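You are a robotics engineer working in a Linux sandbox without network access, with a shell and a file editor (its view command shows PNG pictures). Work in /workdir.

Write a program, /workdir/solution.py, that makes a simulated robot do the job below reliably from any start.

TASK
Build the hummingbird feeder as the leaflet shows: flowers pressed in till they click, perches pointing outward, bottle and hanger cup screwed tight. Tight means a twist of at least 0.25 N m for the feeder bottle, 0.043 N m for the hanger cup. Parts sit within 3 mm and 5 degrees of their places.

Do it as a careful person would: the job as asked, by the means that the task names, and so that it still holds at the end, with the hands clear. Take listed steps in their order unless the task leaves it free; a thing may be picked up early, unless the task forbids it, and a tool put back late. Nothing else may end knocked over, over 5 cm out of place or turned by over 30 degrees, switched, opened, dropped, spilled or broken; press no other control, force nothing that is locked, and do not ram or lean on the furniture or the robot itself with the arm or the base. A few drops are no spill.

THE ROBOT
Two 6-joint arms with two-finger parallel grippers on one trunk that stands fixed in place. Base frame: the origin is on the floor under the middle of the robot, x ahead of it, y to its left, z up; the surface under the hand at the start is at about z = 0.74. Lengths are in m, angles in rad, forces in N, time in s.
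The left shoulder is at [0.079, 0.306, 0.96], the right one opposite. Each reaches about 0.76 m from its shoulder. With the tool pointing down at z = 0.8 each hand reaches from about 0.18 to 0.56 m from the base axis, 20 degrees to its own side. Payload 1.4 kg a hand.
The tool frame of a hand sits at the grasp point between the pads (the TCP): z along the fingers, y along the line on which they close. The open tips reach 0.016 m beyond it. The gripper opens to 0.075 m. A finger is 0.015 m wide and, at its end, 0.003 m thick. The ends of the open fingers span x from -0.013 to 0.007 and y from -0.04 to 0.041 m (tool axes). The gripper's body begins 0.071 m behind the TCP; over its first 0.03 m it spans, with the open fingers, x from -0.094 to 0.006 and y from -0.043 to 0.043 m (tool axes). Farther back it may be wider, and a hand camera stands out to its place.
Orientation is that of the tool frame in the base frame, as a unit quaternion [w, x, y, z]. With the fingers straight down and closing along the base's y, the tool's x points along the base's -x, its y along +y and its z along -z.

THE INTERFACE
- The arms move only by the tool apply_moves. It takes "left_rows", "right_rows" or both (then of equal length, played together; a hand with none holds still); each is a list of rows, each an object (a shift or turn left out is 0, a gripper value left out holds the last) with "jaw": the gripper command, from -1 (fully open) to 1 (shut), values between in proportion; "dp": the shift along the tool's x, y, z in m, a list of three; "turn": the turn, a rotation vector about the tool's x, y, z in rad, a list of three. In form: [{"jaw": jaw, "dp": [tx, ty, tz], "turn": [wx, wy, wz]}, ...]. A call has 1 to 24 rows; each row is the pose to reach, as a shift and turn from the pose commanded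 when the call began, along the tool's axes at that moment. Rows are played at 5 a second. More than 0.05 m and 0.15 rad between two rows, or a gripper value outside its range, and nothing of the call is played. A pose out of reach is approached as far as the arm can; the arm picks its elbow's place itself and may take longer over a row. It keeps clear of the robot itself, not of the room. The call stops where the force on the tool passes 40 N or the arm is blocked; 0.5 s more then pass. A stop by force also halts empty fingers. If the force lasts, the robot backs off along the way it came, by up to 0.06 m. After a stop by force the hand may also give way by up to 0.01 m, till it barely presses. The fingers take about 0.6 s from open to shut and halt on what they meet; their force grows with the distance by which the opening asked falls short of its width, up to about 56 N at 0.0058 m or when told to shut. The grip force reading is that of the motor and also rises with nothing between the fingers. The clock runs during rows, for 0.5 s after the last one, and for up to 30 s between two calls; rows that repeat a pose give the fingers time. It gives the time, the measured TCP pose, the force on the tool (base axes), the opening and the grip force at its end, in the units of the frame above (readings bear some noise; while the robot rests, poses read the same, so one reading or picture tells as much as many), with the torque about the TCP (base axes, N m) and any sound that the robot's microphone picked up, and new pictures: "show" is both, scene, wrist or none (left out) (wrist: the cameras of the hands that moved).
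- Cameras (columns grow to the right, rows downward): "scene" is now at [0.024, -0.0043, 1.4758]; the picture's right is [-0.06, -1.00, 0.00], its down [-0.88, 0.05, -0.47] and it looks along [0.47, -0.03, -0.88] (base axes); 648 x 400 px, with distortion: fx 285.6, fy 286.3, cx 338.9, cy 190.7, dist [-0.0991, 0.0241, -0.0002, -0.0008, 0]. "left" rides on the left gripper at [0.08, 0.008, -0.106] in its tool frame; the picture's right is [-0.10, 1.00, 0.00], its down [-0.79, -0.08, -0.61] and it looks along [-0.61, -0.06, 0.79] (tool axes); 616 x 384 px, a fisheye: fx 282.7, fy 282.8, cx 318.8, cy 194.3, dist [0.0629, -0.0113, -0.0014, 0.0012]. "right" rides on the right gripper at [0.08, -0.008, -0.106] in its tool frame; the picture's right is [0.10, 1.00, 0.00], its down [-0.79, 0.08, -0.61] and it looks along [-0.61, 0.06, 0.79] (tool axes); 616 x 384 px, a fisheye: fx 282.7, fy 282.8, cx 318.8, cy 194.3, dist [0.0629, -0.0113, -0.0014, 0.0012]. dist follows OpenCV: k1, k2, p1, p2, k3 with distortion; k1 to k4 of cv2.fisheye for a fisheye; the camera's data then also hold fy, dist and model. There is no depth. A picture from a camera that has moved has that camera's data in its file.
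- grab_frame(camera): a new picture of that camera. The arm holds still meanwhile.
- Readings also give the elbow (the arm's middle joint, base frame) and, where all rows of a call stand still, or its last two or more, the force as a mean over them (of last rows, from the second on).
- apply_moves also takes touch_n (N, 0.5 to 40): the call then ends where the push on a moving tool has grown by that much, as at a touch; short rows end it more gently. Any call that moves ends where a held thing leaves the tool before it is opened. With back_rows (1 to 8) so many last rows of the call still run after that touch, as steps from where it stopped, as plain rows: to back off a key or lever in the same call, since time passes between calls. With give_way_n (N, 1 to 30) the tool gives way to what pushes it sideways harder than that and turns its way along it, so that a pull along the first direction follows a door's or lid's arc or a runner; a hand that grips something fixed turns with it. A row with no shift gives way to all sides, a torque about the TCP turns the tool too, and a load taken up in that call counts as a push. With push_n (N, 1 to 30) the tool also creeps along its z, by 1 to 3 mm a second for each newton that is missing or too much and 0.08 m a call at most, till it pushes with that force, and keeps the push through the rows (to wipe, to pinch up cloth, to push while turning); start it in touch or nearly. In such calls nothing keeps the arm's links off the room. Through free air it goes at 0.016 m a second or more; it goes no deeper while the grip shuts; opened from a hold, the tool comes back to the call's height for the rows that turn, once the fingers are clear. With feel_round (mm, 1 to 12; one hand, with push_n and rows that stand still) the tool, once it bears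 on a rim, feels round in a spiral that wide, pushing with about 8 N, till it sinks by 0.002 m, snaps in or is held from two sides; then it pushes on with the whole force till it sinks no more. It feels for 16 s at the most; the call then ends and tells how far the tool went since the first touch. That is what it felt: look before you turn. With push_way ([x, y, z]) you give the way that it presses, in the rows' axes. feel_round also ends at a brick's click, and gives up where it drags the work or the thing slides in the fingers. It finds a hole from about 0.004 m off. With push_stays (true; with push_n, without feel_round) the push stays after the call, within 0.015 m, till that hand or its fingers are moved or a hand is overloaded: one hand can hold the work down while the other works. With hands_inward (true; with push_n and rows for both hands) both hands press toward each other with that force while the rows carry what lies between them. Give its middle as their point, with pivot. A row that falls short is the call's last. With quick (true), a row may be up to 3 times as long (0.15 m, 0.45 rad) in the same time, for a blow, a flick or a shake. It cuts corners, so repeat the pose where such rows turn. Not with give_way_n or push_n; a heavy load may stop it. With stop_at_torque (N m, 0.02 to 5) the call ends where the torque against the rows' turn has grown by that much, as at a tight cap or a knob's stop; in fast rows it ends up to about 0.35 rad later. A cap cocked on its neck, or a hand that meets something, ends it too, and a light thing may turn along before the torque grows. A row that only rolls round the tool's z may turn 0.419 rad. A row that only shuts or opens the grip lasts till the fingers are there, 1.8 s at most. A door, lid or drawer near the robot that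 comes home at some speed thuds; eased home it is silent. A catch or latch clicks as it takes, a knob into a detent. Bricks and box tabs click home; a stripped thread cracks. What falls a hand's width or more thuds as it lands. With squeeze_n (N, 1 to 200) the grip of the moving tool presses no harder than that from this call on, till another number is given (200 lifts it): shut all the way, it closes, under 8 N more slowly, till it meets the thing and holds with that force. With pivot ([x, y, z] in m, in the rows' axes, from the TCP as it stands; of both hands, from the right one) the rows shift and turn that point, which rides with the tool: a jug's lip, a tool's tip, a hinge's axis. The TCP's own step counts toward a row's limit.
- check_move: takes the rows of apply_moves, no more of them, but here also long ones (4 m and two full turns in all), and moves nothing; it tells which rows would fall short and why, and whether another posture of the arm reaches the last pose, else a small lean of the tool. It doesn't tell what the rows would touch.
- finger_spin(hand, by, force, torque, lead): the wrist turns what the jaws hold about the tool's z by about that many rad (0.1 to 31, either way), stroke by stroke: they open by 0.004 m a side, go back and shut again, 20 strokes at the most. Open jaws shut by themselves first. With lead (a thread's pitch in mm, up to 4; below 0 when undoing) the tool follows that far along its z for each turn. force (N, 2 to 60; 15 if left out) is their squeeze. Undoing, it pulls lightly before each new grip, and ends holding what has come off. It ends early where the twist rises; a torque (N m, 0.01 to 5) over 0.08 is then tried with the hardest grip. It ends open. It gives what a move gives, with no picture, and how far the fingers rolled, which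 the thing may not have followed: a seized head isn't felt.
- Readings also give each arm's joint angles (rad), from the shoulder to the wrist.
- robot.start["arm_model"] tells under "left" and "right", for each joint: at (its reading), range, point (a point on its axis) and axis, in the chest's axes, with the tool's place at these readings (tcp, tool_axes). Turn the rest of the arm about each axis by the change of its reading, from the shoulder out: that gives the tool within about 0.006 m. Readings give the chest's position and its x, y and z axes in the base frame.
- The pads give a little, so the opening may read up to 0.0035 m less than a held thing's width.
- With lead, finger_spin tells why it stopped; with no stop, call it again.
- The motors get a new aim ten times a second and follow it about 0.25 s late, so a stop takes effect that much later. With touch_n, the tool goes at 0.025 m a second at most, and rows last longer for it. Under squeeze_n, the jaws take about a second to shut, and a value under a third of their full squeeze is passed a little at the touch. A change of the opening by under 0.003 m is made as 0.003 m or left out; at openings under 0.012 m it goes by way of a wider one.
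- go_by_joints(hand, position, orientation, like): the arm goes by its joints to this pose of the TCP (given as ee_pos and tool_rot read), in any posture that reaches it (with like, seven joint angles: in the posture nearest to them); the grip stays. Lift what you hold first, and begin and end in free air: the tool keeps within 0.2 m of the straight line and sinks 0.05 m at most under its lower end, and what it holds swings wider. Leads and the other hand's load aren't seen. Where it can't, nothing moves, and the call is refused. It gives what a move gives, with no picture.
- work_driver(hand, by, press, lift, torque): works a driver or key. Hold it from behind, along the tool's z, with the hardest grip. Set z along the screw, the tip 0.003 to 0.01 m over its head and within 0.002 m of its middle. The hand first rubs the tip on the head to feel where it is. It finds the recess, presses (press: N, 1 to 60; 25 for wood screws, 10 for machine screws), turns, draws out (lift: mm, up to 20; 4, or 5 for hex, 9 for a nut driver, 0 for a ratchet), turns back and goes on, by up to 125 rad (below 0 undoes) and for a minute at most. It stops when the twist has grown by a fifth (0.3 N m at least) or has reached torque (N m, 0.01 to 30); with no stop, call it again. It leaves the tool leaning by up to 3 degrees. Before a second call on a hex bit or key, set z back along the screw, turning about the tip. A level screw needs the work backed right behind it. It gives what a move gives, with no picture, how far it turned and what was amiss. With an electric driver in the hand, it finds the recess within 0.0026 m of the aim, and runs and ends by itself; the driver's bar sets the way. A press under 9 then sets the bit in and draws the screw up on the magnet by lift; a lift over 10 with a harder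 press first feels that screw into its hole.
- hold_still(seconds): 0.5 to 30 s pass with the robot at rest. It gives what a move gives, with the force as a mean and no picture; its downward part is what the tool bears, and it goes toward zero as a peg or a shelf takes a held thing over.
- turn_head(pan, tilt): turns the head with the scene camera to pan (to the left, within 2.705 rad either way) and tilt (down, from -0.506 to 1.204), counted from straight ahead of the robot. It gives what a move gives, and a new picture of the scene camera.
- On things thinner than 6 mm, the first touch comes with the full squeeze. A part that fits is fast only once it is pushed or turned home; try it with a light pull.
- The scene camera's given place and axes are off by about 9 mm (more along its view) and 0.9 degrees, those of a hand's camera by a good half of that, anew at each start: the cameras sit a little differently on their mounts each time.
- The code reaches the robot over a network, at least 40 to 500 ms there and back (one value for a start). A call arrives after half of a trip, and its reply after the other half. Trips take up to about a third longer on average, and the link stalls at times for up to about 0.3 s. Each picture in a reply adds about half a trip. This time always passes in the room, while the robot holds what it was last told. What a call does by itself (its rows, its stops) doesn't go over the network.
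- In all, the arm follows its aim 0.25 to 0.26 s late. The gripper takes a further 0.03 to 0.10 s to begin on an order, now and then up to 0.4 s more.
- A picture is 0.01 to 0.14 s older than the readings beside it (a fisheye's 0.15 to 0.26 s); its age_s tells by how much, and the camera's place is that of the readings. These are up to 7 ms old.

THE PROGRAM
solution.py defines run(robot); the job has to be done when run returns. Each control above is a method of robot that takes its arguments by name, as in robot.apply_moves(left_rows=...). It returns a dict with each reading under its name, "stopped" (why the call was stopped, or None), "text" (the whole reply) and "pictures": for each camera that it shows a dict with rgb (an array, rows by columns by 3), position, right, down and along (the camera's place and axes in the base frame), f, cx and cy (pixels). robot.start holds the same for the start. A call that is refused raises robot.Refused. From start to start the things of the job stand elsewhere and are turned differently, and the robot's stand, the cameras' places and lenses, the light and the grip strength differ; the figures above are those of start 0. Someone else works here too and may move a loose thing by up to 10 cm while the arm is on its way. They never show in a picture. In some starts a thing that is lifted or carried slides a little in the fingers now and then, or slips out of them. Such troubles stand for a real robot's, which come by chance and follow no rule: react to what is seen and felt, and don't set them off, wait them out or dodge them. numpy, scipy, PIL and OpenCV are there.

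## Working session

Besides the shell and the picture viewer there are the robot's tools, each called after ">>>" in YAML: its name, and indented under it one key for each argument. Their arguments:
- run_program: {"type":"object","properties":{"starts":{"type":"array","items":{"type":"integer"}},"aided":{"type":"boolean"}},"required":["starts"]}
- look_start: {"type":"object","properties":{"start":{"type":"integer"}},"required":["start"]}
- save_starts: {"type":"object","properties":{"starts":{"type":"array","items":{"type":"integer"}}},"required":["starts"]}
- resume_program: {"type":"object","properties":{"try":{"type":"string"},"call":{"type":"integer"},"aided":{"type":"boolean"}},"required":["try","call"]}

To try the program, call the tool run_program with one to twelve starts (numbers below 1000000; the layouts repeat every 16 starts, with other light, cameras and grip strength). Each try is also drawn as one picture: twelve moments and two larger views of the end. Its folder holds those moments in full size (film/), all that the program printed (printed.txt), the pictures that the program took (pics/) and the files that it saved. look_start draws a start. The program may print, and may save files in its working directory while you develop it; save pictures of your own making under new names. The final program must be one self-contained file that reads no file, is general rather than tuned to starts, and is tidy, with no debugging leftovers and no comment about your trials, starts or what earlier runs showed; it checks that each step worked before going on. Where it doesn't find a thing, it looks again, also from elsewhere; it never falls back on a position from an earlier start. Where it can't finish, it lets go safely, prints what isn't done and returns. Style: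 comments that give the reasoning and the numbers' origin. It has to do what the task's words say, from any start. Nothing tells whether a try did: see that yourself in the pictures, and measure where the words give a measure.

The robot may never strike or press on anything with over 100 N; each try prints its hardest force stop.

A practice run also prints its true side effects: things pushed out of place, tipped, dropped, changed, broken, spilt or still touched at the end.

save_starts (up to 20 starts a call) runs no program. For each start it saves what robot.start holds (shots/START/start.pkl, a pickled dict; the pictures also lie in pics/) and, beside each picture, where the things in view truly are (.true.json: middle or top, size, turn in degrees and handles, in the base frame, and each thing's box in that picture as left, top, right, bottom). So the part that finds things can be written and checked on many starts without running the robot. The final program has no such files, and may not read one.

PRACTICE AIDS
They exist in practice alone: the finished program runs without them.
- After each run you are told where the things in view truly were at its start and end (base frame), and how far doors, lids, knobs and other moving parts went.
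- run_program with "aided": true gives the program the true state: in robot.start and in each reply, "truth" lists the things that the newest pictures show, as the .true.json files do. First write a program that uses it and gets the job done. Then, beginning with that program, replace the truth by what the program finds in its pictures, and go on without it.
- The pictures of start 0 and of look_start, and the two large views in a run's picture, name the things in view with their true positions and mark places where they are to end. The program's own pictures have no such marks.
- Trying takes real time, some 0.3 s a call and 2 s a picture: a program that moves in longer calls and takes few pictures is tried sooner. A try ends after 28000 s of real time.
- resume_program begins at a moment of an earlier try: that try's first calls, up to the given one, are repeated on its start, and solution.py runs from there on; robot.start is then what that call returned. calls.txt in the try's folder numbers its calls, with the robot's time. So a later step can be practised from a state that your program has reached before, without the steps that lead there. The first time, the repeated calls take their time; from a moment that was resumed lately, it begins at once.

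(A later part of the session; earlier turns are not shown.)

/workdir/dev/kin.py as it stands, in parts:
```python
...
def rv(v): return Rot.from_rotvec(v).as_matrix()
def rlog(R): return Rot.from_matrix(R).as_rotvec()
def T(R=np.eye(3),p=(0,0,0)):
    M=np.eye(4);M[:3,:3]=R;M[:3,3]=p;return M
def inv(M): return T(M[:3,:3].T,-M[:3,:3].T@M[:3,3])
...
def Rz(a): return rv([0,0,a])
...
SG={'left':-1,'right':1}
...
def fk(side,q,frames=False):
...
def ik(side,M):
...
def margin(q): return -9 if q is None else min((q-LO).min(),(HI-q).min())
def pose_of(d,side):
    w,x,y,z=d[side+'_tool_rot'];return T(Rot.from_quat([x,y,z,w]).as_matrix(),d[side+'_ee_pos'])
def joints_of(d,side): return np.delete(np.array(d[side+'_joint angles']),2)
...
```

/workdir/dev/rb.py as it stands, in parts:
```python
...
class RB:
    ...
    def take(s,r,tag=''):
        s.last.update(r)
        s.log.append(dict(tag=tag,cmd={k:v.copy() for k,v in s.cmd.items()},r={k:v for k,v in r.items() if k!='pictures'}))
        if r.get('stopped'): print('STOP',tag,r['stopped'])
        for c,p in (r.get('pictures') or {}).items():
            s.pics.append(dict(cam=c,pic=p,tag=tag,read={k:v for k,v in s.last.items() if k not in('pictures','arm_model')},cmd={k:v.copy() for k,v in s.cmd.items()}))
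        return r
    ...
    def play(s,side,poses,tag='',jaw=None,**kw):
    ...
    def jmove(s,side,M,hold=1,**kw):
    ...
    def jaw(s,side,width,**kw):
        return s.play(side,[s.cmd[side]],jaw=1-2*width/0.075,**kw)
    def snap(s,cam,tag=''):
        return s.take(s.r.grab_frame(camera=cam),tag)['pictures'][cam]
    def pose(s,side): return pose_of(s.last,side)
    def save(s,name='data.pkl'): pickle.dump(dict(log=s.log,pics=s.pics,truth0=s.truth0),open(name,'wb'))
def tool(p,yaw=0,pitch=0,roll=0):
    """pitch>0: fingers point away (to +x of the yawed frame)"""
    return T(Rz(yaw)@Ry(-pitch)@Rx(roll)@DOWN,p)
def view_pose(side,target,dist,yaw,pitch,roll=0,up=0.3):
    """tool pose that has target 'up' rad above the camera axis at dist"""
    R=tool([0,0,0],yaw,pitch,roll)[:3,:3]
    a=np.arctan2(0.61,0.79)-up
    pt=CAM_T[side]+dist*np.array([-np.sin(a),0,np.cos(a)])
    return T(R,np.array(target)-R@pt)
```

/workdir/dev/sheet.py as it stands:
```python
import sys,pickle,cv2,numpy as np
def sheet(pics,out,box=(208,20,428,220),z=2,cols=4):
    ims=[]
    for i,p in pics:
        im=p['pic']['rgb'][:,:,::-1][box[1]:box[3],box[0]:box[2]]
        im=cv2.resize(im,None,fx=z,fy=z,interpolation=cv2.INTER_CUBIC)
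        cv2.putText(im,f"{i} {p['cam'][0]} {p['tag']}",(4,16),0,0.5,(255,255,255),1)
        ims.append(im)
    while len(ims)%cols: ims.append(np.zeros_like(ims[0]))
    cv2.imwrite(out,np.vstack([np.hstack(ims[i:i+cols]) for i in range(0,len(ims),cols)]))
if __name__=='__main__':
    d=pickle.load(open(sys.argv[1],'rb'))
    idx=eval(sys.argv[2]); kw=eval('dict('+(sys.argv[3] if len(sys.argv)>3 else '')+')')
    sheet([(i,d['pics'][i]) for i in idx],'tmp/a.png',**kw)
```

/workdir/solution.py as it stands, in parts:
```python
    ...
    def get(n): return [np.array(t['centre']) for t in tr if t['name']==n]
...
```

View /workdir/tmp/b.png

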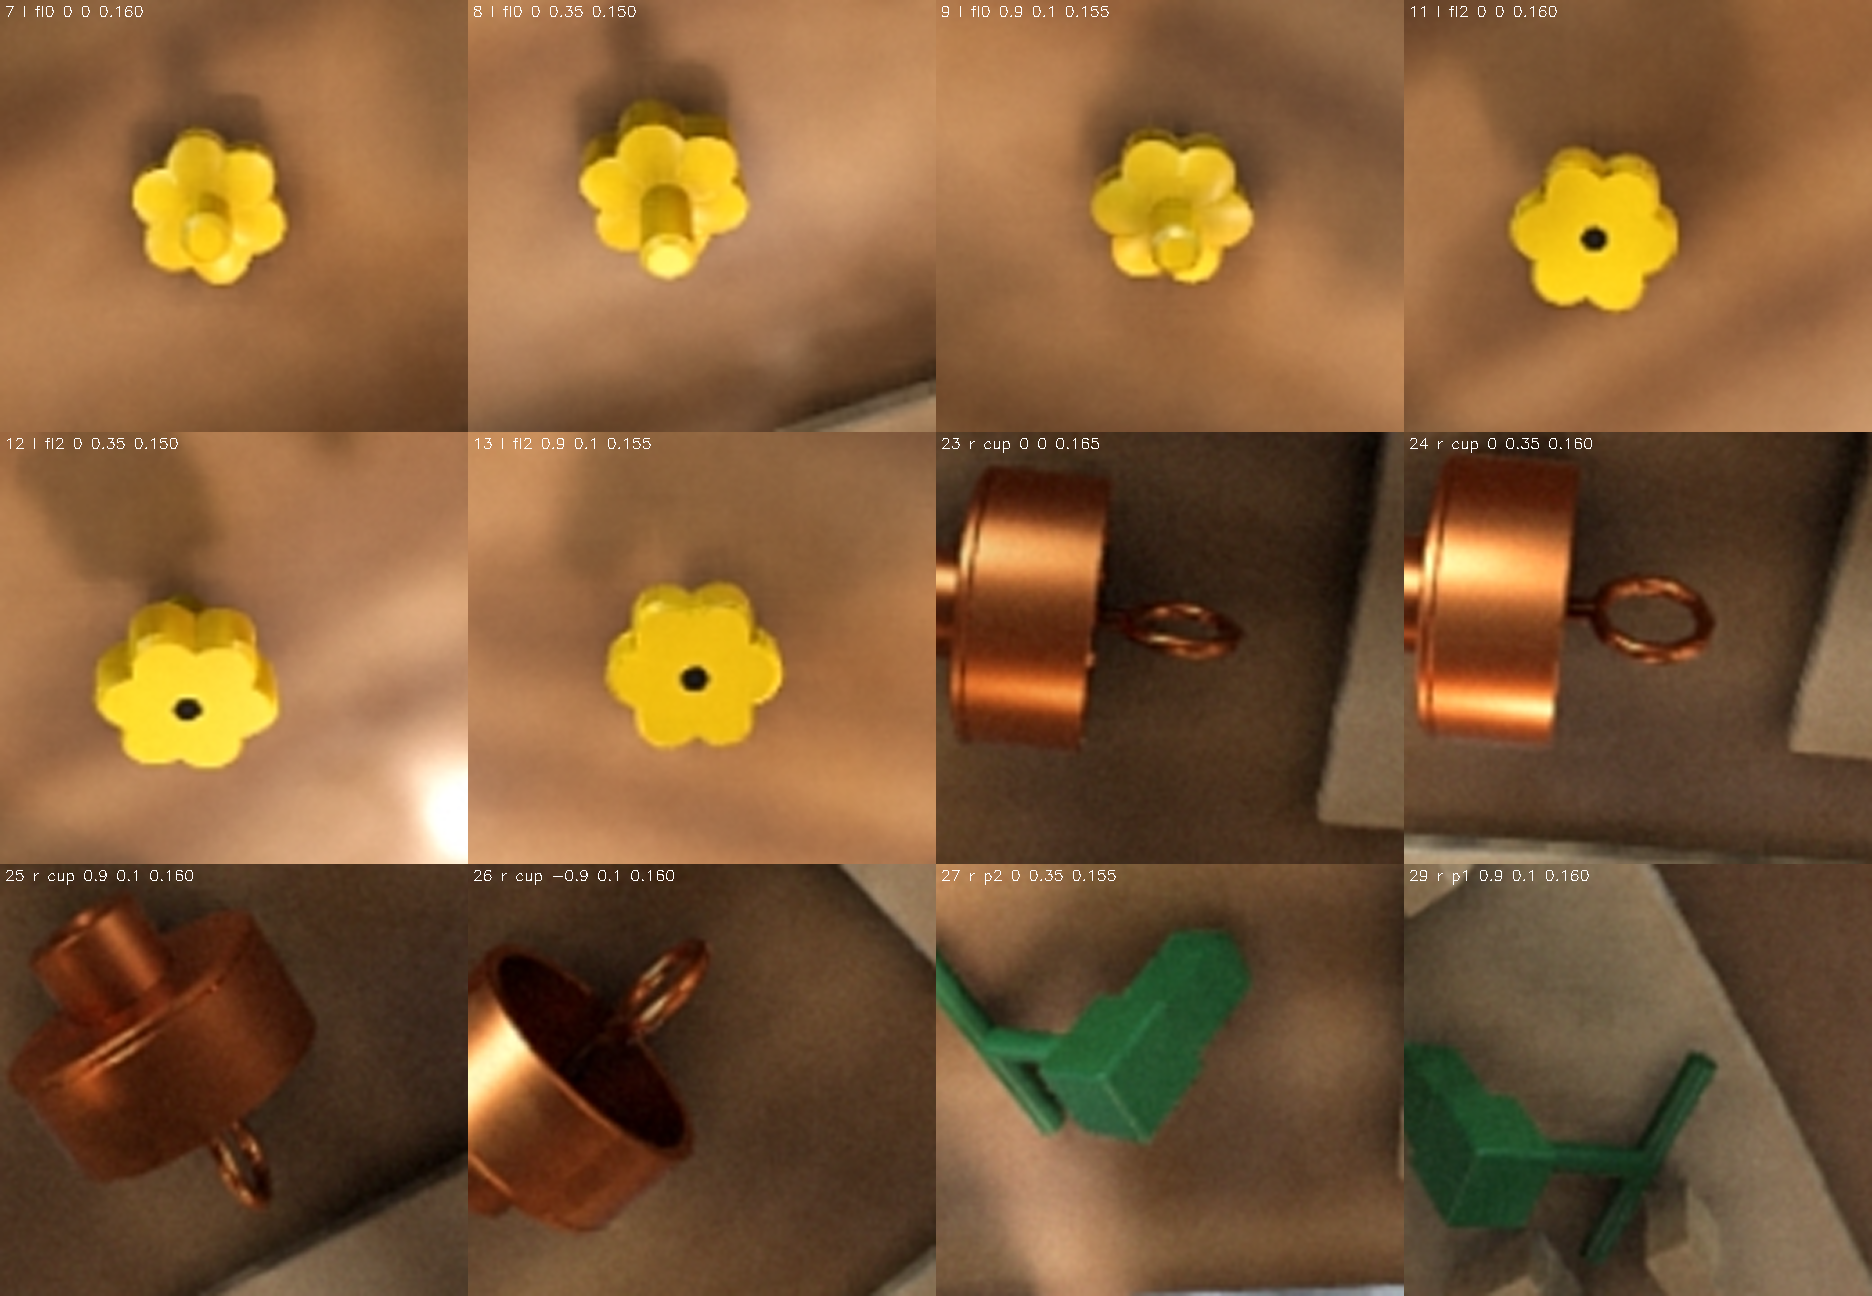

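View /workdir/tmp/a.png

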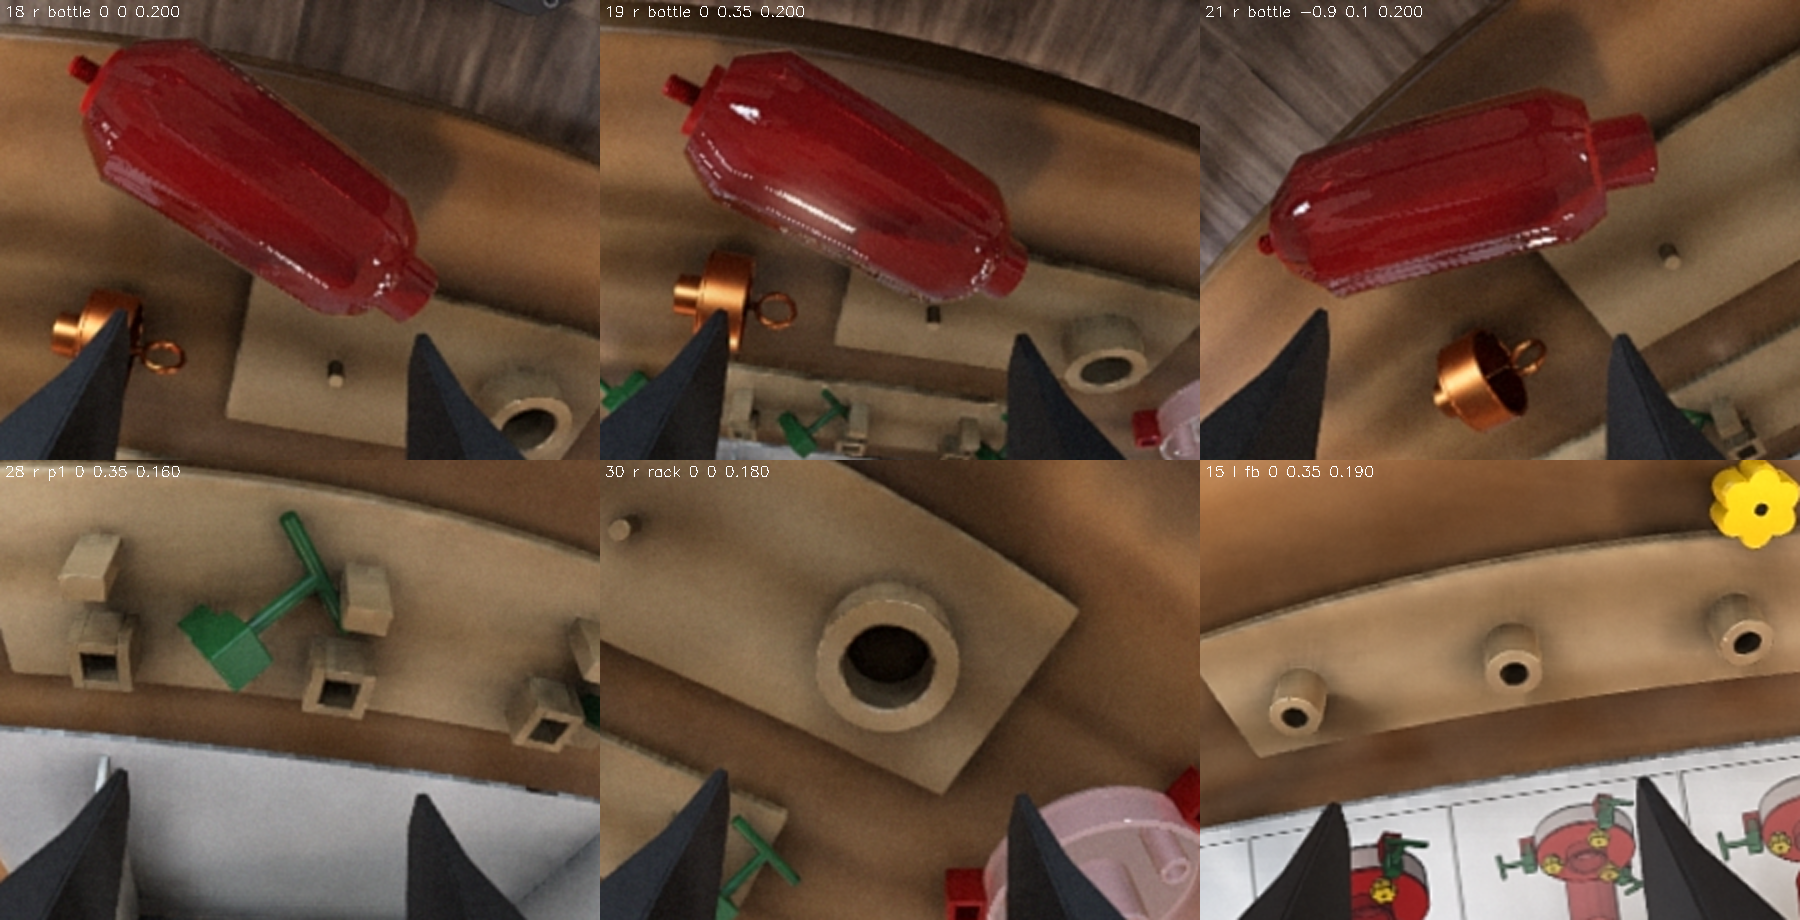

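```bash
cd /workdir
python3 - <<'EOF'
import sys; sys.path.insert(0,'dev')
from rb import *
d=pickle.load(open('runs/004_start7/data.pkl','rb'))
prev={}
for i,l in enumerate(d['log'][:75]):
    r=l['r']
    if 'left_ee_pos' not in r: continue
    side='left'
    qc=ik(side,l['cmd'][side]);q=joints_of(r,side)
    dq=qc-prev.get(side,qc);prev[side]=qc
    if np.abs(dq).max()<1e-6: continue
    print(i,np.round((q-qc)*1000).astype(int),' moved',np.round(dq*1000).astype(int),np.round((pose_of(r,side)[:3,3]-l['cmd'][side][:3,3])*1000,1),r['left_force'])
EOF
```

```text
2 [ -1 -14  17  -3  -3  -9]  moved [1069  670 -427 -592   -5  485] [-2.7  1.9  1.6] [-1.7, 1.2, 0.4]
3 [  1 -11 -11   4  -3  -6]  moved [  0  16  30 -46   0   0] [ 2.1 -2.9  7.7] [0.5, -0.5, -0.2]
5 [ 1  4 16 -7 -3 -6]  moved [  0 -16 -30  46   0   0] [-3.5  1.1 -6. ] [-1.6, 0.9, -0.8]
7 [ -3 -14  12  -8   6   9]  moved [  52  360 -675  598  -80 -845] [1.6 1.6 3.7] [-2.7, 3.6, 0.1]
8 [ -3   6 -12   8   6   7]  moved [  0  -6  69 -63   0   0] [0.6 1.9 0.4] [0.7, -0.8, 0.2]
10 [ -3 -11  15 -10   6   7]  moved [  0   6 -69  63   0   0] [0.9 1.7 1. ] [-1.3, 0.7, -0.2]
11 [ 6 15 -3  1 -4  0]  moved [-658 -497  910 -346   74  848] [-1.3 -2.9 -4.6] [1.7, 0.2, -0.8]
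12 [  4 -12  -2   2  -4  -2]  moved [   0   72   76 -149    0    0] [ 2.2 -2.1  4.6] [-0.1, 0.6, 0.7]
14 [ 4 12 15 -7 -4 -2]  moved [  0 -72 -76 149   0   0] [-4.2 -2.  -7.2] [0.4, -0.5, 0.1]
15 [-2 15 -9  7 -8 -6]  moved [   5 -366  542 -526    8    3] [-0.1 -0.7 -2.6] [1.8, 0.2, 0.3]
16 [ -1 -12  -6   9  -8  -6]  moved [   0   91   71 -161    0    0] [ 2.2 -1.2  5. ] [-0.7, -0.6, 0.5]
18 [-1  9 12 -7 -8 -6]  moved [  0 -91 -71 161   0   0] [-4.  -0.4 -6.4] [0.0, 0.1, -1.2]
19 [  3 -18  23 -17  -7 -13]  moved [-108  226 -334  389   65  791] [-2.5 -2.2  0.8] [-1.3, -0.7, 0.1]
20 [  3 -16   2  -4  -7  -9]  moved [   0   77   74 -151    0    0] [ 2.4 -1.6  5. ] [0.0, -0.1, 0.9]
22 [  3  14  13 -12  -7  -9]  moved [  0 -77 -74 151   0   0] [-3.1 -2.  -7.5] [-0.4, 0.1, -1.3]
23 [-2 12 -5  0  8  7]  moved [  198   -40    61   -23  -144 -1597] [-0.3  1.8 -3.3] [0.1, 0.3, 0.0]
24 [  0  -7 -10  11   8   7]  moved [   0   80   74 -154    0    0] [2.2 1.  4.7] [1.1, -0.4, 0.4]
26 [ 0 14  7 -4  8  7]  moved [  0 -80 -74 154   0   0] [-3.8  1.3 -6.3] [-0.5, 0.1, -0.7]
27 [-2 -3  1  0 -9 -9]  moved [ 205  571 -962  462   71  800] [ 0.2 -0.1  1.7] [-2.4, 1.1, -0.5]
28 [ -2  -6 -15  10  -9  -7]  moved [   0   40  133 -174    0    0] [ 2.4 -1.1  5.8] [1.3, 0.8, 0.1]
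30 [-2 23  4 -1 -9 -7]  moved [   0  -40 -133  174    0    0] [ -3.3   0.5 -10.9] [-1.1, -0.1, -0.4]
31 [ -3  26 -19  13  -6  -4]  moved [   3 -434  762 -678    6    2] [ 0.  -0.2 -6.3] [2.5, 0.2, -0.4]
32 [ -3 -12  -9   8  -6  -4]  moved [   0   90   85 -174    0    0] [ 3.5 -1.   7.1] [0.3, 0.4, -0.8]
34 [ -3  10  19 -13  -6  -4]  moved [  0 -90 -85 174   0   0] [-4.5  1.2 -8.9] [0.0, -0.1, -0.4]
35 [  3 -12  12  -5  -9 -11]  moved [ -98  233 -407  456   67  801] [-1.9 -2.2  2.4] [-2.0, 1.8, -0.5]
36 [  4  -9 -12   6  -9  -9]  moved [   0   67  103 -170    0    0] [ 2.9 -3.3  6.7] [0.3, -0.7, -0.5]
38 [ 3 25  9 -7 -9 -9]  moved [   0  -67 -103  170    0    0] [ -4.4  -1.6 -12.7] [-1.1, 0.8, 0.0]
39 [-3 13 -3 -2  7  5]  moved [  182   -52    91   -41  -145 -1613] [-0.   2.4 -5.2] [1.6, -2.1, 0.4]
40 [ -1 -13  -6   1   5   5]  moved [   0   72   98 -170    0    0] [3.6 0.3 6.6] [0.3, -0.2, 0.7]
42 [-1  8 20 -9  5  3]  moved [  0 -72 -98 170   0   0] [-4.1  3.6 -8.2] [0.5, 0.6, -1.0]
43 [ -3 -13  18  -8  -7  -7]  moved [ 94  55 -82  98  71 812] [-1.4  1.   1.2] [-1.8, 1.1, -1.2]
44 [ -1 -16  -5   8  -5  -3]  moved [   0   66   97 -163    0    0] [ 1.6 -1.5  7.7] [0.4, 0.2, 0.6]
46 [-1 15 16 -6 -5 -3]  moved [  0 -66 -97 163   0   0] [-4.5  1.7 -8.9] [0.2, -0.2, -0.1]
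47 [-2 14 -7  6 -5 -3]  moved [   3 -366  601 -585    7    2] [-0.9  0.2 -3.7] [1.1, -1.0, 0.3]
48 [ -1 -12  -4   4  -5  -2]  moved [   0  102   83 -186    0    0] [ 2.  -1.8  5.7] [0.8, -0.2, 0.2]
50 [ -1  12  16 -10  -5  -3]  moved [   0 -102  -83  186    0    0] [-3.6  1.8 -8.2] [-0.8, 0.0, -0.9]
51 [  4 -10  10  -3  -8 -13]  moved [-106  209 -345  417   66  792] [-2.9 -2.1  1.6] [-0.7, 0.9, -0.7]
52 [  4 -10  -9   7  -8 -11]  moved [   0   82   91 -174    0    0] [ 1.7 -3.6  5.9] [0.0, 0.0, 0.7]
54 [ 3 14 12 -6 -8 -9]  moved [  0 -82 -91 174   0   0] [-4.8 -0.7 -8.2] [0.7, -1.1, -0.5]
55 [-3 16 -9  4  4  5]  moved [  198   -44    73   -31  -143 -1597] [ 0.7  1.5 -4.1] [0.4, 0.3, -0.4]
56 [ -2 -12  -4   4   4   3]  moved [   0   86   90 -176    0    0] [2.8 0.  5.6] [0.5, 0.0, -0.4]
58 [-3 14 10 -6  4  1]  moved [  0 -86 -90 176   0   0] [-2.   3.2 -8. ] [-1.0, -0.1, -0.7]
59 [  3 -17  20   2  -4  -9]  moved [-525  167 -271 -175   77  801] [-4.6 -1.5  2.4] [-1.1, 0.1, 0.0]
60 [  3 -17  -2   1  -4  -7]  moved [  0  28  50 -78   0   0] [ 2.5 -2.3  8.5] [0.1, 0.6, 0.7]
62 [  5   9  27 -12  -4  -7]  moved [  0 -28 -50  78   0   0] [ -6.2  -2.5 -10.9] [-1.2, 0.1, 0.1]
63 [-4 -2 14 10  6  8]  moved [  51  398 -755  640  -80 -845] [-4.8  2.8 -1.5] [-0.6, 0.2, -0.5]
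64 [-2 25 -9  7  6  6]  moved [   0  -20  138 -117    0    0] [-2.9  2.4 -9.3] [2.9, -0.1, 0.5]
66 [ -2  -4 -16 -83   6   6]  moved [   0   50 -236  186    0    0] [23.6 -0.2  6. ] [-3.3, -0.2, -0.4]
67 [  4  14 -19   7  -4  -7]  moved [ -563 -1119  1317  -132    85   360] [3.7 0.7 1.2] [1.1, 0.6, 0.7]
```

```bash
cd /workdir; cat > dev/geo.py <<'EOF'
import numpy as np, cv2
from scipy.spatial import Delaunay
from kin import *
def xf(M,P): return np.asarray(P)@M[:3,:3].T+M[:3,3]
def unit(v): return v/np.linalg.norm(v,axis=-1,keepdims=True)
def ring(r,n,c=(0,0),a0=0.0,true=False):
    a=a0+np.arange(n)*2*np.pi/n
    if not true: r=r*(1+(np.pi/n)**2/3)
    return np.c_[c[0]+r*np.cos(a),c[1]+r*np.sin(a)]
def loft(loops,closed=False):
    """loops: list of (n,3), counter-clockwise seen from above, going up on the outside"""
    n=len(loops[0]);V=np.vstack(loops);F=[];m=len(loops)
    i=np.arange(n);j=(i+1)%n
    for k in range(m if closed else m-1):
        a,b=k*n,(k+1)%m*n
        F+=[np.c_[a+i,a+j,b+j],np.c_[a+i,b+j,b+i]]
    if not closed:
        V=np.vstack([V,loops[0].mean(0),loops[-1].mean(0)])
        F+=[np.c_[np.full(n,m*n),j,i],np.c_[np.full(n,m*n+1),(m-1)*n+i,(m-1)*n+j]]
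    return V,np.vstack(F)
def at(P,z): return np.c_[P,np.full(len(P),z)]
def lathe(prof,n,closed=False,c=(0,0),a0=0.0,true=False): return loft([at(ring(r,n,c,a0,true),z) for r,z in prof],closed)
def square(prof,closed=False): return lathe([(h*2**.5,z) for h,z in prof],4,closed,a0=np.pi/4,true=True)
def plate(outer,holes,z0,z1):
    P=np.vstack([outer]+holes);tri=Delaunay(P).simplices
    own=np.concatenate([np.full(len(l),k) for k,l in enumerate([outer]+holes)])
    tri=tri[~((own[tri]==own[tri[:,:1]]).all(1)&(own[tri[:,0]]>0))]
    n=len(P);F=[tri[:,::-1],tri+n];s=0
    for k,l in enumerate([outer]+holes):
        i=s+np.arange(len(l));j=np.roll(i,-1 if k==0 else 1);s+=len(l)
        F+=[np.c_[i,j,j+n],np.c_[i,j+n,i+n]]
    return np.vstack([at(P,z0),at(P,z1)]),np.vstack(F)
def moved(s,M): return xf(M,s[0]),s[1]
class Mesh:
    def __init__(s,solids):
        V=[];F=[];C=[];n=0
        for (v,f),c in solids:
            V.append(v);F.append(f+n);C+=[c]*len(f);n+=len(v)
        s.V=np.vstack(V);s.F=np.vstack(F);s.C=np.array(C)
        t=s.V[s.F];s.N=unit(np.cross(t[:,1]-t[:,0],t[:,2]-t[:,0]))
        e=np.vstack([s.F[:,[0,1]],s.F[:,[1,2]],s.F[:,[2,0]]]);f=np.tile(np.arange(len(s.F)),3)
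        e.sort(1);o=np.lexsort(e.T);e,f=e[o],f[o]
        s.E=e[::2];s.EF=f.reshape(-1,2)
        assert (e[::2]==e[1::2]).all()
        cs=(s.N[s.EF[:,0]]*s.N[s.EF[:,1]]).sum(1)
        keep=cs<0.99999;s.E,s.EF,s.sharp=s.E[keep],s.EF[keep],cs[keep]<0.5
class View:
    def __init__(s,pic,name=''):
        s.name=name;s.rgb=pic['rgb'];s.img=cv2.GaussianBlur(pic['rgb'].astype(np.float32),(0,0),0.6)
        R=np.c_[pic['right'],pic['down'],pic['along']];u,_,vt=np.linalg.svd(R)
        s.pose=T(u@vt,pic['position']);s.read=s.pose.copy()
        s.f=np.array([pic['f'],pic['fy']]);s.c=np.array([pic['cx'],pic['cy']]);s.k=np.array(pic['dist'],float);s.fish=pic['model']=='fisheye'
    def proj(s,P):
        x,y,z=P[...,0],P[...,1],P[...,2];k=s.k
        if s.fish:
            r=np.hypot(x,y)+1e-12;t=np.arctan2(r,z);t2=t*t
            g=t*(1+t2*(k[0]+t2*(k[1]+t2*(k[2]+t2*k[3]))))/r
            return np.stack([x*g,y*g],-1)*s.f+s.c
        x=x/z;y=y/z;r2=x*x+y*y;g=1+r2*(k[0]+r2*(k[1]+r2*k[4]))
        return np.stack([x*g+2*k[2]*x*y+k[3]*(r2+2*x*x),y*g+k[2]*(r2+2*y*y)+2*k[3]*x*y],-1)*s.f+s.c
    def pix(s,P): return s.proj(xf(inv(s.pose),P))
    def rays(s,uv):
        uv=np.asarray(uv,float).reshape(-1,2);w=(uv-s.c)/s.f;g=w.copy()
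        for _ in range(8):
            if s.fish:
                t=np.linalg.norm(g,axis=1,keepdims=True)+1e-12;d=np.c_[g/t*np.sin(t),np.cos(t)]
            else: d=np.c_[g,np.ones(len(g))]
            g=g+(w-(s.proj(d)-s.c)/s.f)*(0.8 if s.fish else 1)
        return unit(d)
    def on_plane(s,uv,z):
        d=s.rays(uv)@s.pose[:3,:3].T;o=s.pose[:3,3];return o+d*((z-o[2])/d[:,2])[:,None]
def cast(tris,D):
    """tris (m,3,3) in camera frame, front facing; D (p,3) unit rays -> distance, index"""
    a,b,c=tris[:,0],tris[:,1],tris[:,2];D=D.astype(np.float32)
    hit=None
    for u,v in((a,b),(b,c),(c,a)):
        h=D@np.cross(u,v).T.astype(np.float32)<=0
        hit=h if hit is None else hit&h
    i,j=np.nonzero(hit);n=np.cross(b-a,c-a)
    t=(n*a).sum(1)[j]/((n[j]*D[i]).sum(1)-1e-20)
    o=np.argsort(-t);o=o[t[o]>0]
    dist=np.full(len(D),np.inf);idx=np.full(len(D),-1);dist[i[o]]=t[o];idx[i[o]]=j[o]
    return dist,idx
def contour(view,bodies,step=3.0,creases=True):
    """bodies: list of (mesh,pose). returns per body dict of visible edge samples"""
    W=inv(view.pose);tris=[];cols=[];loc=[]
    for m,P in bodies:
        M=W@P;V=xf(M,m.V);front=((m.N@M[:3,:3].T)*V[m.F[:,0]]).sum(1)<0
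        tris.append(V[m.F[front]]);cols.append(m.C[front]);loc.append((V,front))
    tris=np.vstack(tris);cols=np.concatenate(cols+[['']]);out=[]
    for (m,P),(V,front) in zip(bodies,loc):
        f=front[m.EF];sil=f[:,0]!=f[:,1]
        e=np.nonzero(sil|(m.sharp&f.all(1)&creases))[0]
        A,B=V[m.E[e,0]],V[m.E[e,1]];L=np.linalg.norm(view.proj(A)-view.proj(B),axis=1)
        cum=np.r_[0,np.cumsum(L)];pos=np.arange(step/2,cum[-1],step);k=np.searchsorted(cum,pos)-1
        t=((pos-cum[k])/L[k])[:,None];e=e[k];X=A[k]*(1-t)+B[k]*t;tan=unit(B[k]-A[k])
        u=view.proj(X);d=unit(view.proj(X+1e-5*tan)-u);n=np.c_[d[:,1],-d[:,0]]
        side=unit(np.cross(tan,X));side*=np.sign(((view.proj(X+1e-5*side)-u)*n).sum(1))[:,None]
        r=np.linalg.norm(X,axis=1);D=X/r[:,None];eps=0.7/view.f[0]
        d0,i0=cast(tris,unit(D-eps*side));d1,i1=cast(tris,unit(D+eps*side))
        ok=(np.minimum(d0,d1)>r-0.002)&(u>4).all(1)&(u<np.array(view.rgb.shape[1::-1])-5).all(1)
        flip=d1<d0;n[flip]*=-1
        ci,co=cols[np.where(flip,i1,i0)],cols[np.where(flip,i0,i1)]
        step_=np.abs(np.minimum(d0,9)-np.minimum(d1,9))>0.002
        ok&=(ci!='')&(step_|m.sharp[e]|(ci!=co))
        out.append(dict(e=e[ok],t=t[ok],u=u[ok],n=n[ok],ci=ci[ok],co=co[ok],jump=step_[ok]))
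    return out
def edge_pts(m,c): return m.V[m.E[c['e'],0]]*(1-c['t'])+m.V[m.E[c['e'],1]]*c['t']
def search(view,u,n,reach):
    ts=np.arange(-reach-1,reach+1.01,0.5);P=(u[:,None]+n[:,None]*ts[None,:,None]).astype(np.float32)
    S=cv2.remap(view.img,P[...,0],P[...,1],cv2.INTER_CUBIC)
    g=np.linalg.norm(S[:,2:]-S[:,:-2],axis=2);ts=ts[1:-1]
    pk=(g[:,1:-1]>=g[:,:-2])&(g[:,1:-1]>g[:,2:])
    sc=pk*np.sqrt(g[:,1:-1])*np.exp(-0.5*(ts[1:-1]/(0.6*reach))**2)
    k=sc.argmax(1)+1;i=np.arange(len(u));a,b,c=g[i,k-1],g[i,k],g[i,k+1]
    return ts[k]+0.25*(a-c)/(a-2*b+c-1e-6),b*(sc.max(1)>0)
def draw(view,bodies,z=3,box=None,step=3.0):
    cs=contour(view,bodies,step)
    U=np.vstack([c['u'] for c in cs])
    if box is None: box=np.r_[np.maximum(U.min(0)-12,0),U.max(0)+12].astype(int)
    im=cv2.resize(view.rgb[box[1]:box[3],box[0]:box[2],::-1],None,fx=z,fy=z,interpolation=cv2.INTER_CUBIC)
    for p in ((U-box[:2]+0.5)*z-0.5).round().astype(int): cv2.circle(im,tuple(p.tolist()),1,(255,255,0),-1)
    return im
def tile(ims,cols,out):
    h=max(i.shape[0] for i in ims);w=max(i.shape[1] for i in ims)
    ims=[cv2.copyMakeBorder(i,0,h-i.shape[0],0,w-i.shape[1],0) for i in ims]
    while len(ims)%cols: ims.append(np.zeros_like(ims[0]))
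    cv2.imwrite(out,np.vstack([np.hstack(ims[i:i+cols]) for i in range(0,len(ims),cols)]))
def nudge(M,x): return M@T(rv(x[3:]),x[:3])
EOF
cat > dev/models.py <<'EOF'
from geo import *
mm=1e-3
A3=np.arange(3)*2*np.pi/3
def scaled(solids): return Mesh([((v*mm,f),c) for (v,f),c in solids])
def cover(R=57,t=2.5,rh=7.5,P=40,ro=22,ri=18,H=18):
    return scaled([(plate(ring(R,48),[ring(ri+1,24)]+[ring(rh,16,(P*np.cos(a),P*np.sin(a))) for a in A3],0,t),'red'),
        (lathe([(ro,0.01),(ro,H),(ri,H),(ri,0.01)],32,True),'red')])
def basin(R=57,Ri=54,H=28,fl=3,co=16,ci=13,Hc=40,P=40,to=6.5,ti=4,Ht=32,S=65,so=8.5,si=5,s0=0.01,s1=24):
    s=[(lathe([(R,0),(R,H),(Ri,H),(Ri,fl)],48),'clear'),(lathe([(co,fl),(co,Hc),(ci,Hc),(ci,fl)],24,True),'clear')]
    for a in A3:
        s.append((lathe([(to,fl),(to,Ht),(ti,Ht),(ti,fl)],16,True,(P*np.cos(a),P*np.sin(a))),'clear'))
        s.append((moved(square([(so,s0),(so,s1),(si,s1),(si,s0)],True),T(Rz(a))@T(p=(S,0,0))),'red'))
    return scaled(s)
EOF
cat > dev/dimfit.py <<'EOF'
from models import *
import inspect
from scipy.optimize import least_squares
def dimfit(build,par,free,views,poses,sched,sig=None,verbose=True,minstr=8,only=None):
    """each view has its own object pose (world frame, camera fixed)"""
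    par=dict(par)
    for reach,fitdims in sched:
        m=build(**par);ms=[build(**{**par,k:par[k]+0.01}) for k in free] if fitdims else []
        nf=len(ms);n=len(views);H=np.zeros((nf+6*n,)*2);g=np.zeros(nf+6*n);stat=[]
        for i,(v,P) in enumerate(zip(views,poses)):
            c=contour(v,[(m,P)],2.0)[0]
            if only: 
                k=only(c);c={a:b[k] for a,b in c.items()}
            X=edge_pts(m,c);r,st=search(v,c['u'],c['n'],reach)
            f=lambda Q,Y:((v.pix(xf(Q,Y))-c['u'])*c['n']).sum(1)
            J=np.zeros((len(X),nf+6*n))
            for k,mk in enumerate(ms):
                Y=mk.V[m.E[c['e'],0]]*(1-c['t'])+mk.V[m.E[c['e'],1]]*c['t'];J[:,k]=f(P,Y)/0.01
            for k in range(6): J[:,nf+6*i+k]=f(nudge(P,np.eye(6)[k]*1e-6),X)/1e-6
            w=np.clip(st/minstr-0.5,0,1)/(1+(r/(0.25*reach))**2)**2
            H+=J.T@(J*w[:,None]);g+=J.T@(w*r);stat.append((len(r),round(float(np.median(np.abs(r[st>minstr]))),2)))
        H+=np.diag([2.0]*nf+[1e4]*3*0+([1e4]*3+[30]*3)*n)
        x=np.linalg.solve(H,g)
        for k in range(nf): par[free[k]]+=x[k]
        poses=[nudge(P,x[nf+6*i:nf+6*i+6]) for i,P in enumerate(poses)]
    if verbose: print({k:round(float(v),2) for k,v in par.items()},stat)
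    return par,poses
def defaults(f): return {k:float(p.default) for k,p in inspect.signature(f).parameters.items()}
EOF
python3 - <<'EOF'
import sys; sys.path.insert(0,'dev')
from dimfit import *
import pickle,time
np.set_printoptions(precision=4,suppress=True,linewidth=170)
d=pickle.load(open('runs/004_start7/data.pkl','rb'))
P0=T(Rz(np.radians(-42-90)),[0.402,0.311,0.74])
vs=[View(d['pics'][i]['pic']) for i in (3,4,5,6)]
ims=[draw(v,[(cover(),P0)],2) for v in vs]
t=time.time()
par,ps=dimfit(cover,defaults(cover),['t','rh','P','ro','ri','H'],vs,[P0]*4,[(20,0)]*4+[(10,0)]*3+[(5,1)]*4+[(3,1)]*3+[(2,1)]*4)
print(time.time()-t)
for v,P in zip(vs,ps):
    print(P[:3,3]-P0[:3,3],np.degrees(rlog(P[:3,:3]@P0[:3,:3].T)))
tile(ims+[draw(v,[(cover(**par),P)],2) for v,P in zip(vs,ps)],4,'tmp/a.png')
EOF
```

```text
{'R': 57.0, 't': 3.18, 'rh': 8.13, 'P': 40.13, 'ro': 23.32, 'ri': 18.27, 'H': 17.02} [(640, 0.18), (657, 0.24), (678, 0.2), (652, 0.16)]
0.6805422306060791
[ 0.0008 -0.0032  0.0009] [ 0.085  -1.3931  3.1116]
[ 0.0014 -0.0043  0.0047] [-1.3617 -1.4946  2.69  ]
[ 0.0072 -0.0002  0.0021] [-0.4666 -1.9377  3.1257]
[-0.0032 -0.0034  0.0026] [ 0.148  -1.4454  2.7499]
```

View /workdir/tmp/a.png

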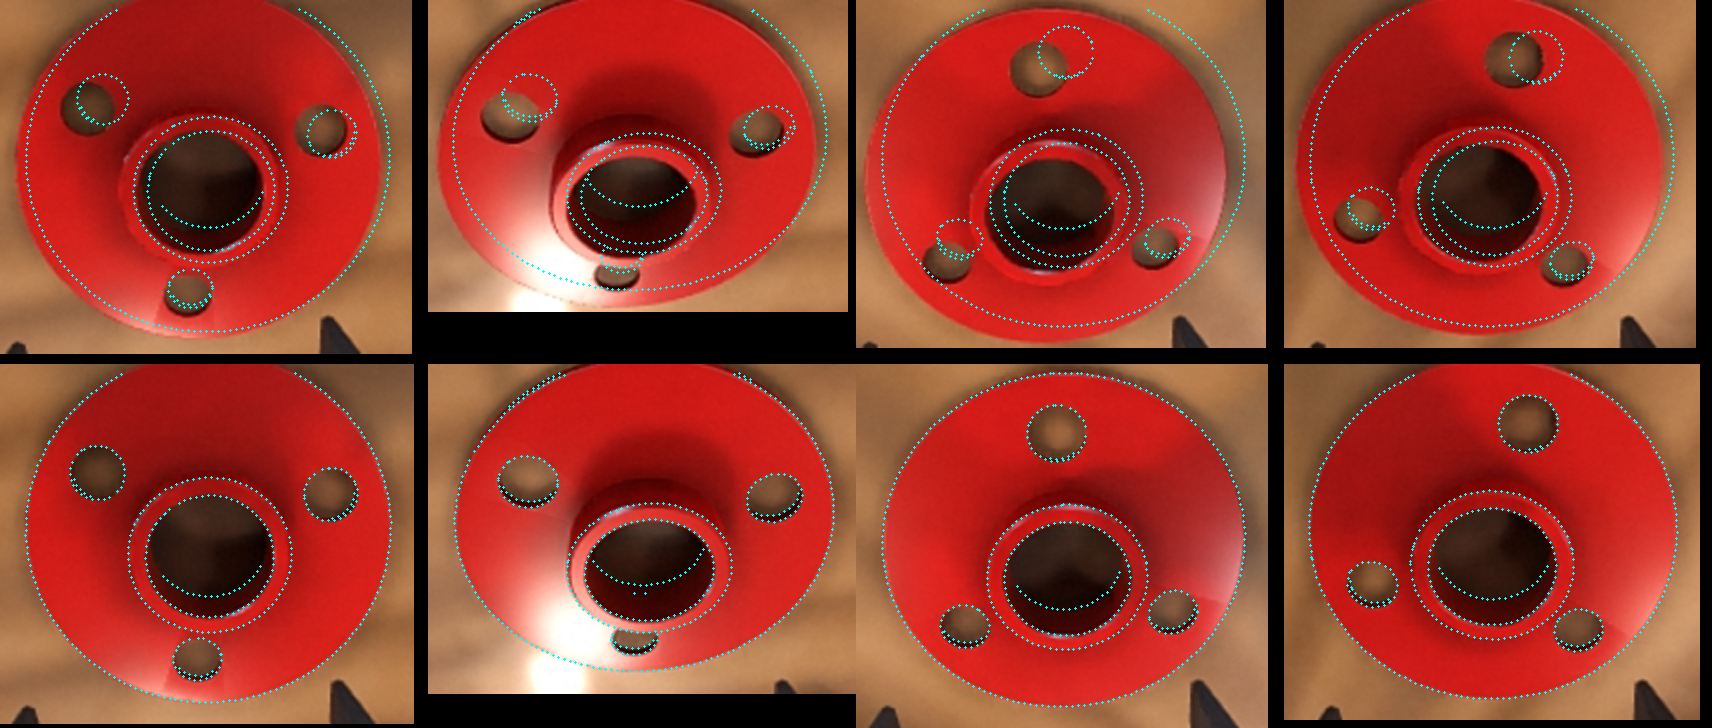

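```bash
cd /workdir; cat > solution.py <<'EOF'
import sys; sys.path.insert(0,'/workdir/dev')
from rb import *
from geo import xf
BOX=np.array([[0,.04,.016],[0,-.04,.016]]+[[x,y,z] for x in(-.1,.1) for y in(-.06,.06) for z in(-.08,-.2)])
def run(robot):
    b=RB(robot);rng=np.random.default_rng(1)
    tr=robot.start['truth']
    c=[np.array(t['centre']) for t in tr if t['name']=='feeder cover'][0]
    park={k:tool([0.27,-0.45*SG[k],0.96]) for k in SG}
    for k in SG: b.jmove(k,park[k])
    b.take(robot.turn_head(pan=0.0,tilt=1.15),'head')
    def good(M):
        P=xf(M,BOX);return margin(ik(side,M))>0.05 and P[:,2].min()>0.805 and P[:,0].max()<0.52 and P[:,0].min()>0.16
    for side in SG:
        az=np.arctan2(c[1]+0.3*SG[side],c[0]-0.06);n=0
        b.jmove(side,view_pose(side,c,0.3,az,0.2))
        while n<42:
            M=view_pose(side,c+rng.normal(size=3)*[.015,.015,0],rng.uniform(0.17,0.3),az+rng.uniform(-1.9,1.9),rng.uniform(-0.4,0.9),rng.uniform(-0.7,0.7),up=rng.uniform(0.2,0.35))
            if not good(M): continue
            q0,q1=ik(side,b.cmd[side]),ik(side,M)
            if n and not all(good(fk(side,q0+(q1-q0)*t)) for t in np.linspace(0,1,12)): continue
            b.jmove(side,M,hold=2);b.snap(side,f'v{n}');n+=1
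            if n in(5,15):
                for j in range(6):
                    for sg in(1,-1):
                        q=q1.copy();q[j]+=sg*0.05
                        if margin(q)<0: continue
                        b.play(side,[fk(side,q)]*2+[M]*3);b.snap(side,f'back{n} {j} {sg}')
        for w in(0.06,0.045,0.03,0.015,0.0,0.075):
            b.jaw(side,w);b.snap(side,f'jaw{w}')
        U=b.cmd[side].copy();U[2,3]+=0.03
        b.jmove(side,view_pose(side,c,0.3,az,0.2))
        b.jmove(side,park[side])
    b.save()
EOF
```

```text
(no output)
```

>>> run_program:
  starts: [5,21]
  aided: true

```text
start 5: the program ran to its end; ended at 390 s after 299 calls; force stops 0; side effects: none; picture: runs/005_start5/film.png
truly, at the start (base frame, m): feeder basin middle [0.417, -0.17, 0.76], turned -90.0 degrees; feeder cover middle [0.274, 0.066, 0.749], turned 124.0 degrees; feeder perch middle [0.44, -0.293, 0.75], turned -40.0 degrees; feeder perch middle [0.389, -0.544, 0.747], turned 87.0 degrees; feeder perch middle [0.485, -0.41, 0.751], turned 160.0 degrees; feeder flower middle [0.274, -0.065, 0.752], turned -139.0 degrees; feeder flower middle [0.498, 0.204, 0.752], turned -34.0 degrees; feeder flower middle [0.386, 0.08, 0.752], turned 31.0 degrees; feeder bottle middle [0.29, -0.201, 0.768], turned 42.0 degrees; hanger cup middle [0.261, -0.406, 0.763], turned -107.0 degrees; bottle rack middle [0.33, -0.36, 0.755], turned -90.0 degrees; perch board middle [0.455, -0.43, 0.755], turned -90.0 degrees; flower board middle [0.465, 0.119, 0.752], turned -85.0 degrees; water filter leaflet middle [0.631, -0.39, 0.873], turned 90.0 degrees; feeder leaflet middle [0.629, 0.05, 0.873], turned -90.0 degrees
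truly, at the end (base frame, m): feeder basin middle [0.417, -0.17, 0.76], turned -90.0 degrees; feeder cover middle [0.274, 0.066, 0.749], turned 124.0 degrees; feeder perch middle [0.44, -0.293, 0.75], turned -40.0 degrees; feeder perch middle [0.389, -0.544, 0.747], turned 87.0 degrees; feeder perch middle [0.485, -0.41, 0.751], turned 160.0 degrees; feeder flower middle [0.274, -0.065, 0.752], turned -139.0 degrees; feeder flower middle [0.498, 0.204, 0.752], turned -34.0 degrees; feeder flower middle [0.386, 0.08, 0.752], turned 31.0 degrees; feeder bottle middle [0.29, -0.201, 0.768], turned 42.0 degrees; hanger cup middle [0.261, -0.406, 0.763], turned -107.0 degrees; bottle rack middle [0.33, -0.36, 0.755], turned -90.0 degrees; perch board middle [0.455, -0.43, 0.755], turned -90.0 degrees; water filter leaflet middle [0.631, -0.39, 0.873], turned 90.0 degrees; flower board middle [0.465, 0.119, 0.752], turned -85.0 degrees

start 21: the program ran to its end; ended at 500 s after 299 calls; force stops 0; side effects: none; picture: runs/005_start21/film.png
truly, at the start (base frame, m): feeder basin middle [0.417, -0.17, 0.76], turned -90.0 degrees; feeder cover middle [0.274, 0.066, 0.749], turned 124.0 degrees; feeder perch middle [0.44, -0.293, 0.75], turned -40.0 degrees; feeder perch middle [0.389, -0.544, 0.747], turned 87.0 degrees; feeder perch middle [0.485, -0.41, 0.751], turned 160.0 degrees; feeder flower middle [0.274, -0.065, 0.752], turned -139.0 degrees; feeder flower middle [0.498, 0.204, 0.752], turned -34.0 degrees; feeder flower middle [0.386, 0.08, 0.752], turned 31.0 degrees; feeder bottle middle [0.29, -0.201, 0.768], turned 42.0 degrees; hanger cup middle [0.261, -0.406, 0.763], turned -107.0 degrees; bottle rack middle [0.33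, -0.36, 0.755], turned -90.0 degrees; perch board middle [0.455, -0.43, 0.755], turned -90.0 degrees; flower board middle [0.465, 0.119, 0.752], turned -85.0 degrees; water filter leaflet middle [0.631, -0.39, 0.873], turned 90.0 degrees; feeder leaflet middle [0.629, 0.05, 0.873], turned -90.0 degrees
truly, at the end (base frame, m): feeder basin middle [0.417, -0.17, 0.76], turned -90.0 degrees; feeder cover middle [0.274, 0.066, 0.749], turned 124.0 degrees; feeder perch middle [0.44, -0.293, 0.75], turned -40.0 degrees; feeder perch middle [0.389, -0.544, 0.747], turned 87.0 degrees; feeder perch middle [0.485, -0.41, 0.751], turned 160.0 degrees; feeder flower middle [0.274, -0.065, 0.752], turned -139.0 degrees; feeder flower middle [0.498, 0.204, 0.752], turned -34.0 degrees; feeder flower middle [0.386, 0.08, 0.752], turned 31.0 degrees; feeder bottle middle [0.29, -0.201, 0.768], turned 42.0 degrees; hanger cup middle [0.261, -0.406, 0.763], turned -107.0 degrees; bottle rack middle [0.33, -0.36, 0.755], turned -90.0 degrees; perch board middle [0.455, -0.43, 0.755], turned -90.0 degrees; water filter leaflet middle [0.631, -0.39, 0.873], turned 90.0 degrees; flower board middle [0.465, 0.119, 0.752], turned -85.0 degrees; new diaphragm middle [0.36, -0.83, 0.749], turned -90.0 degrees
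```

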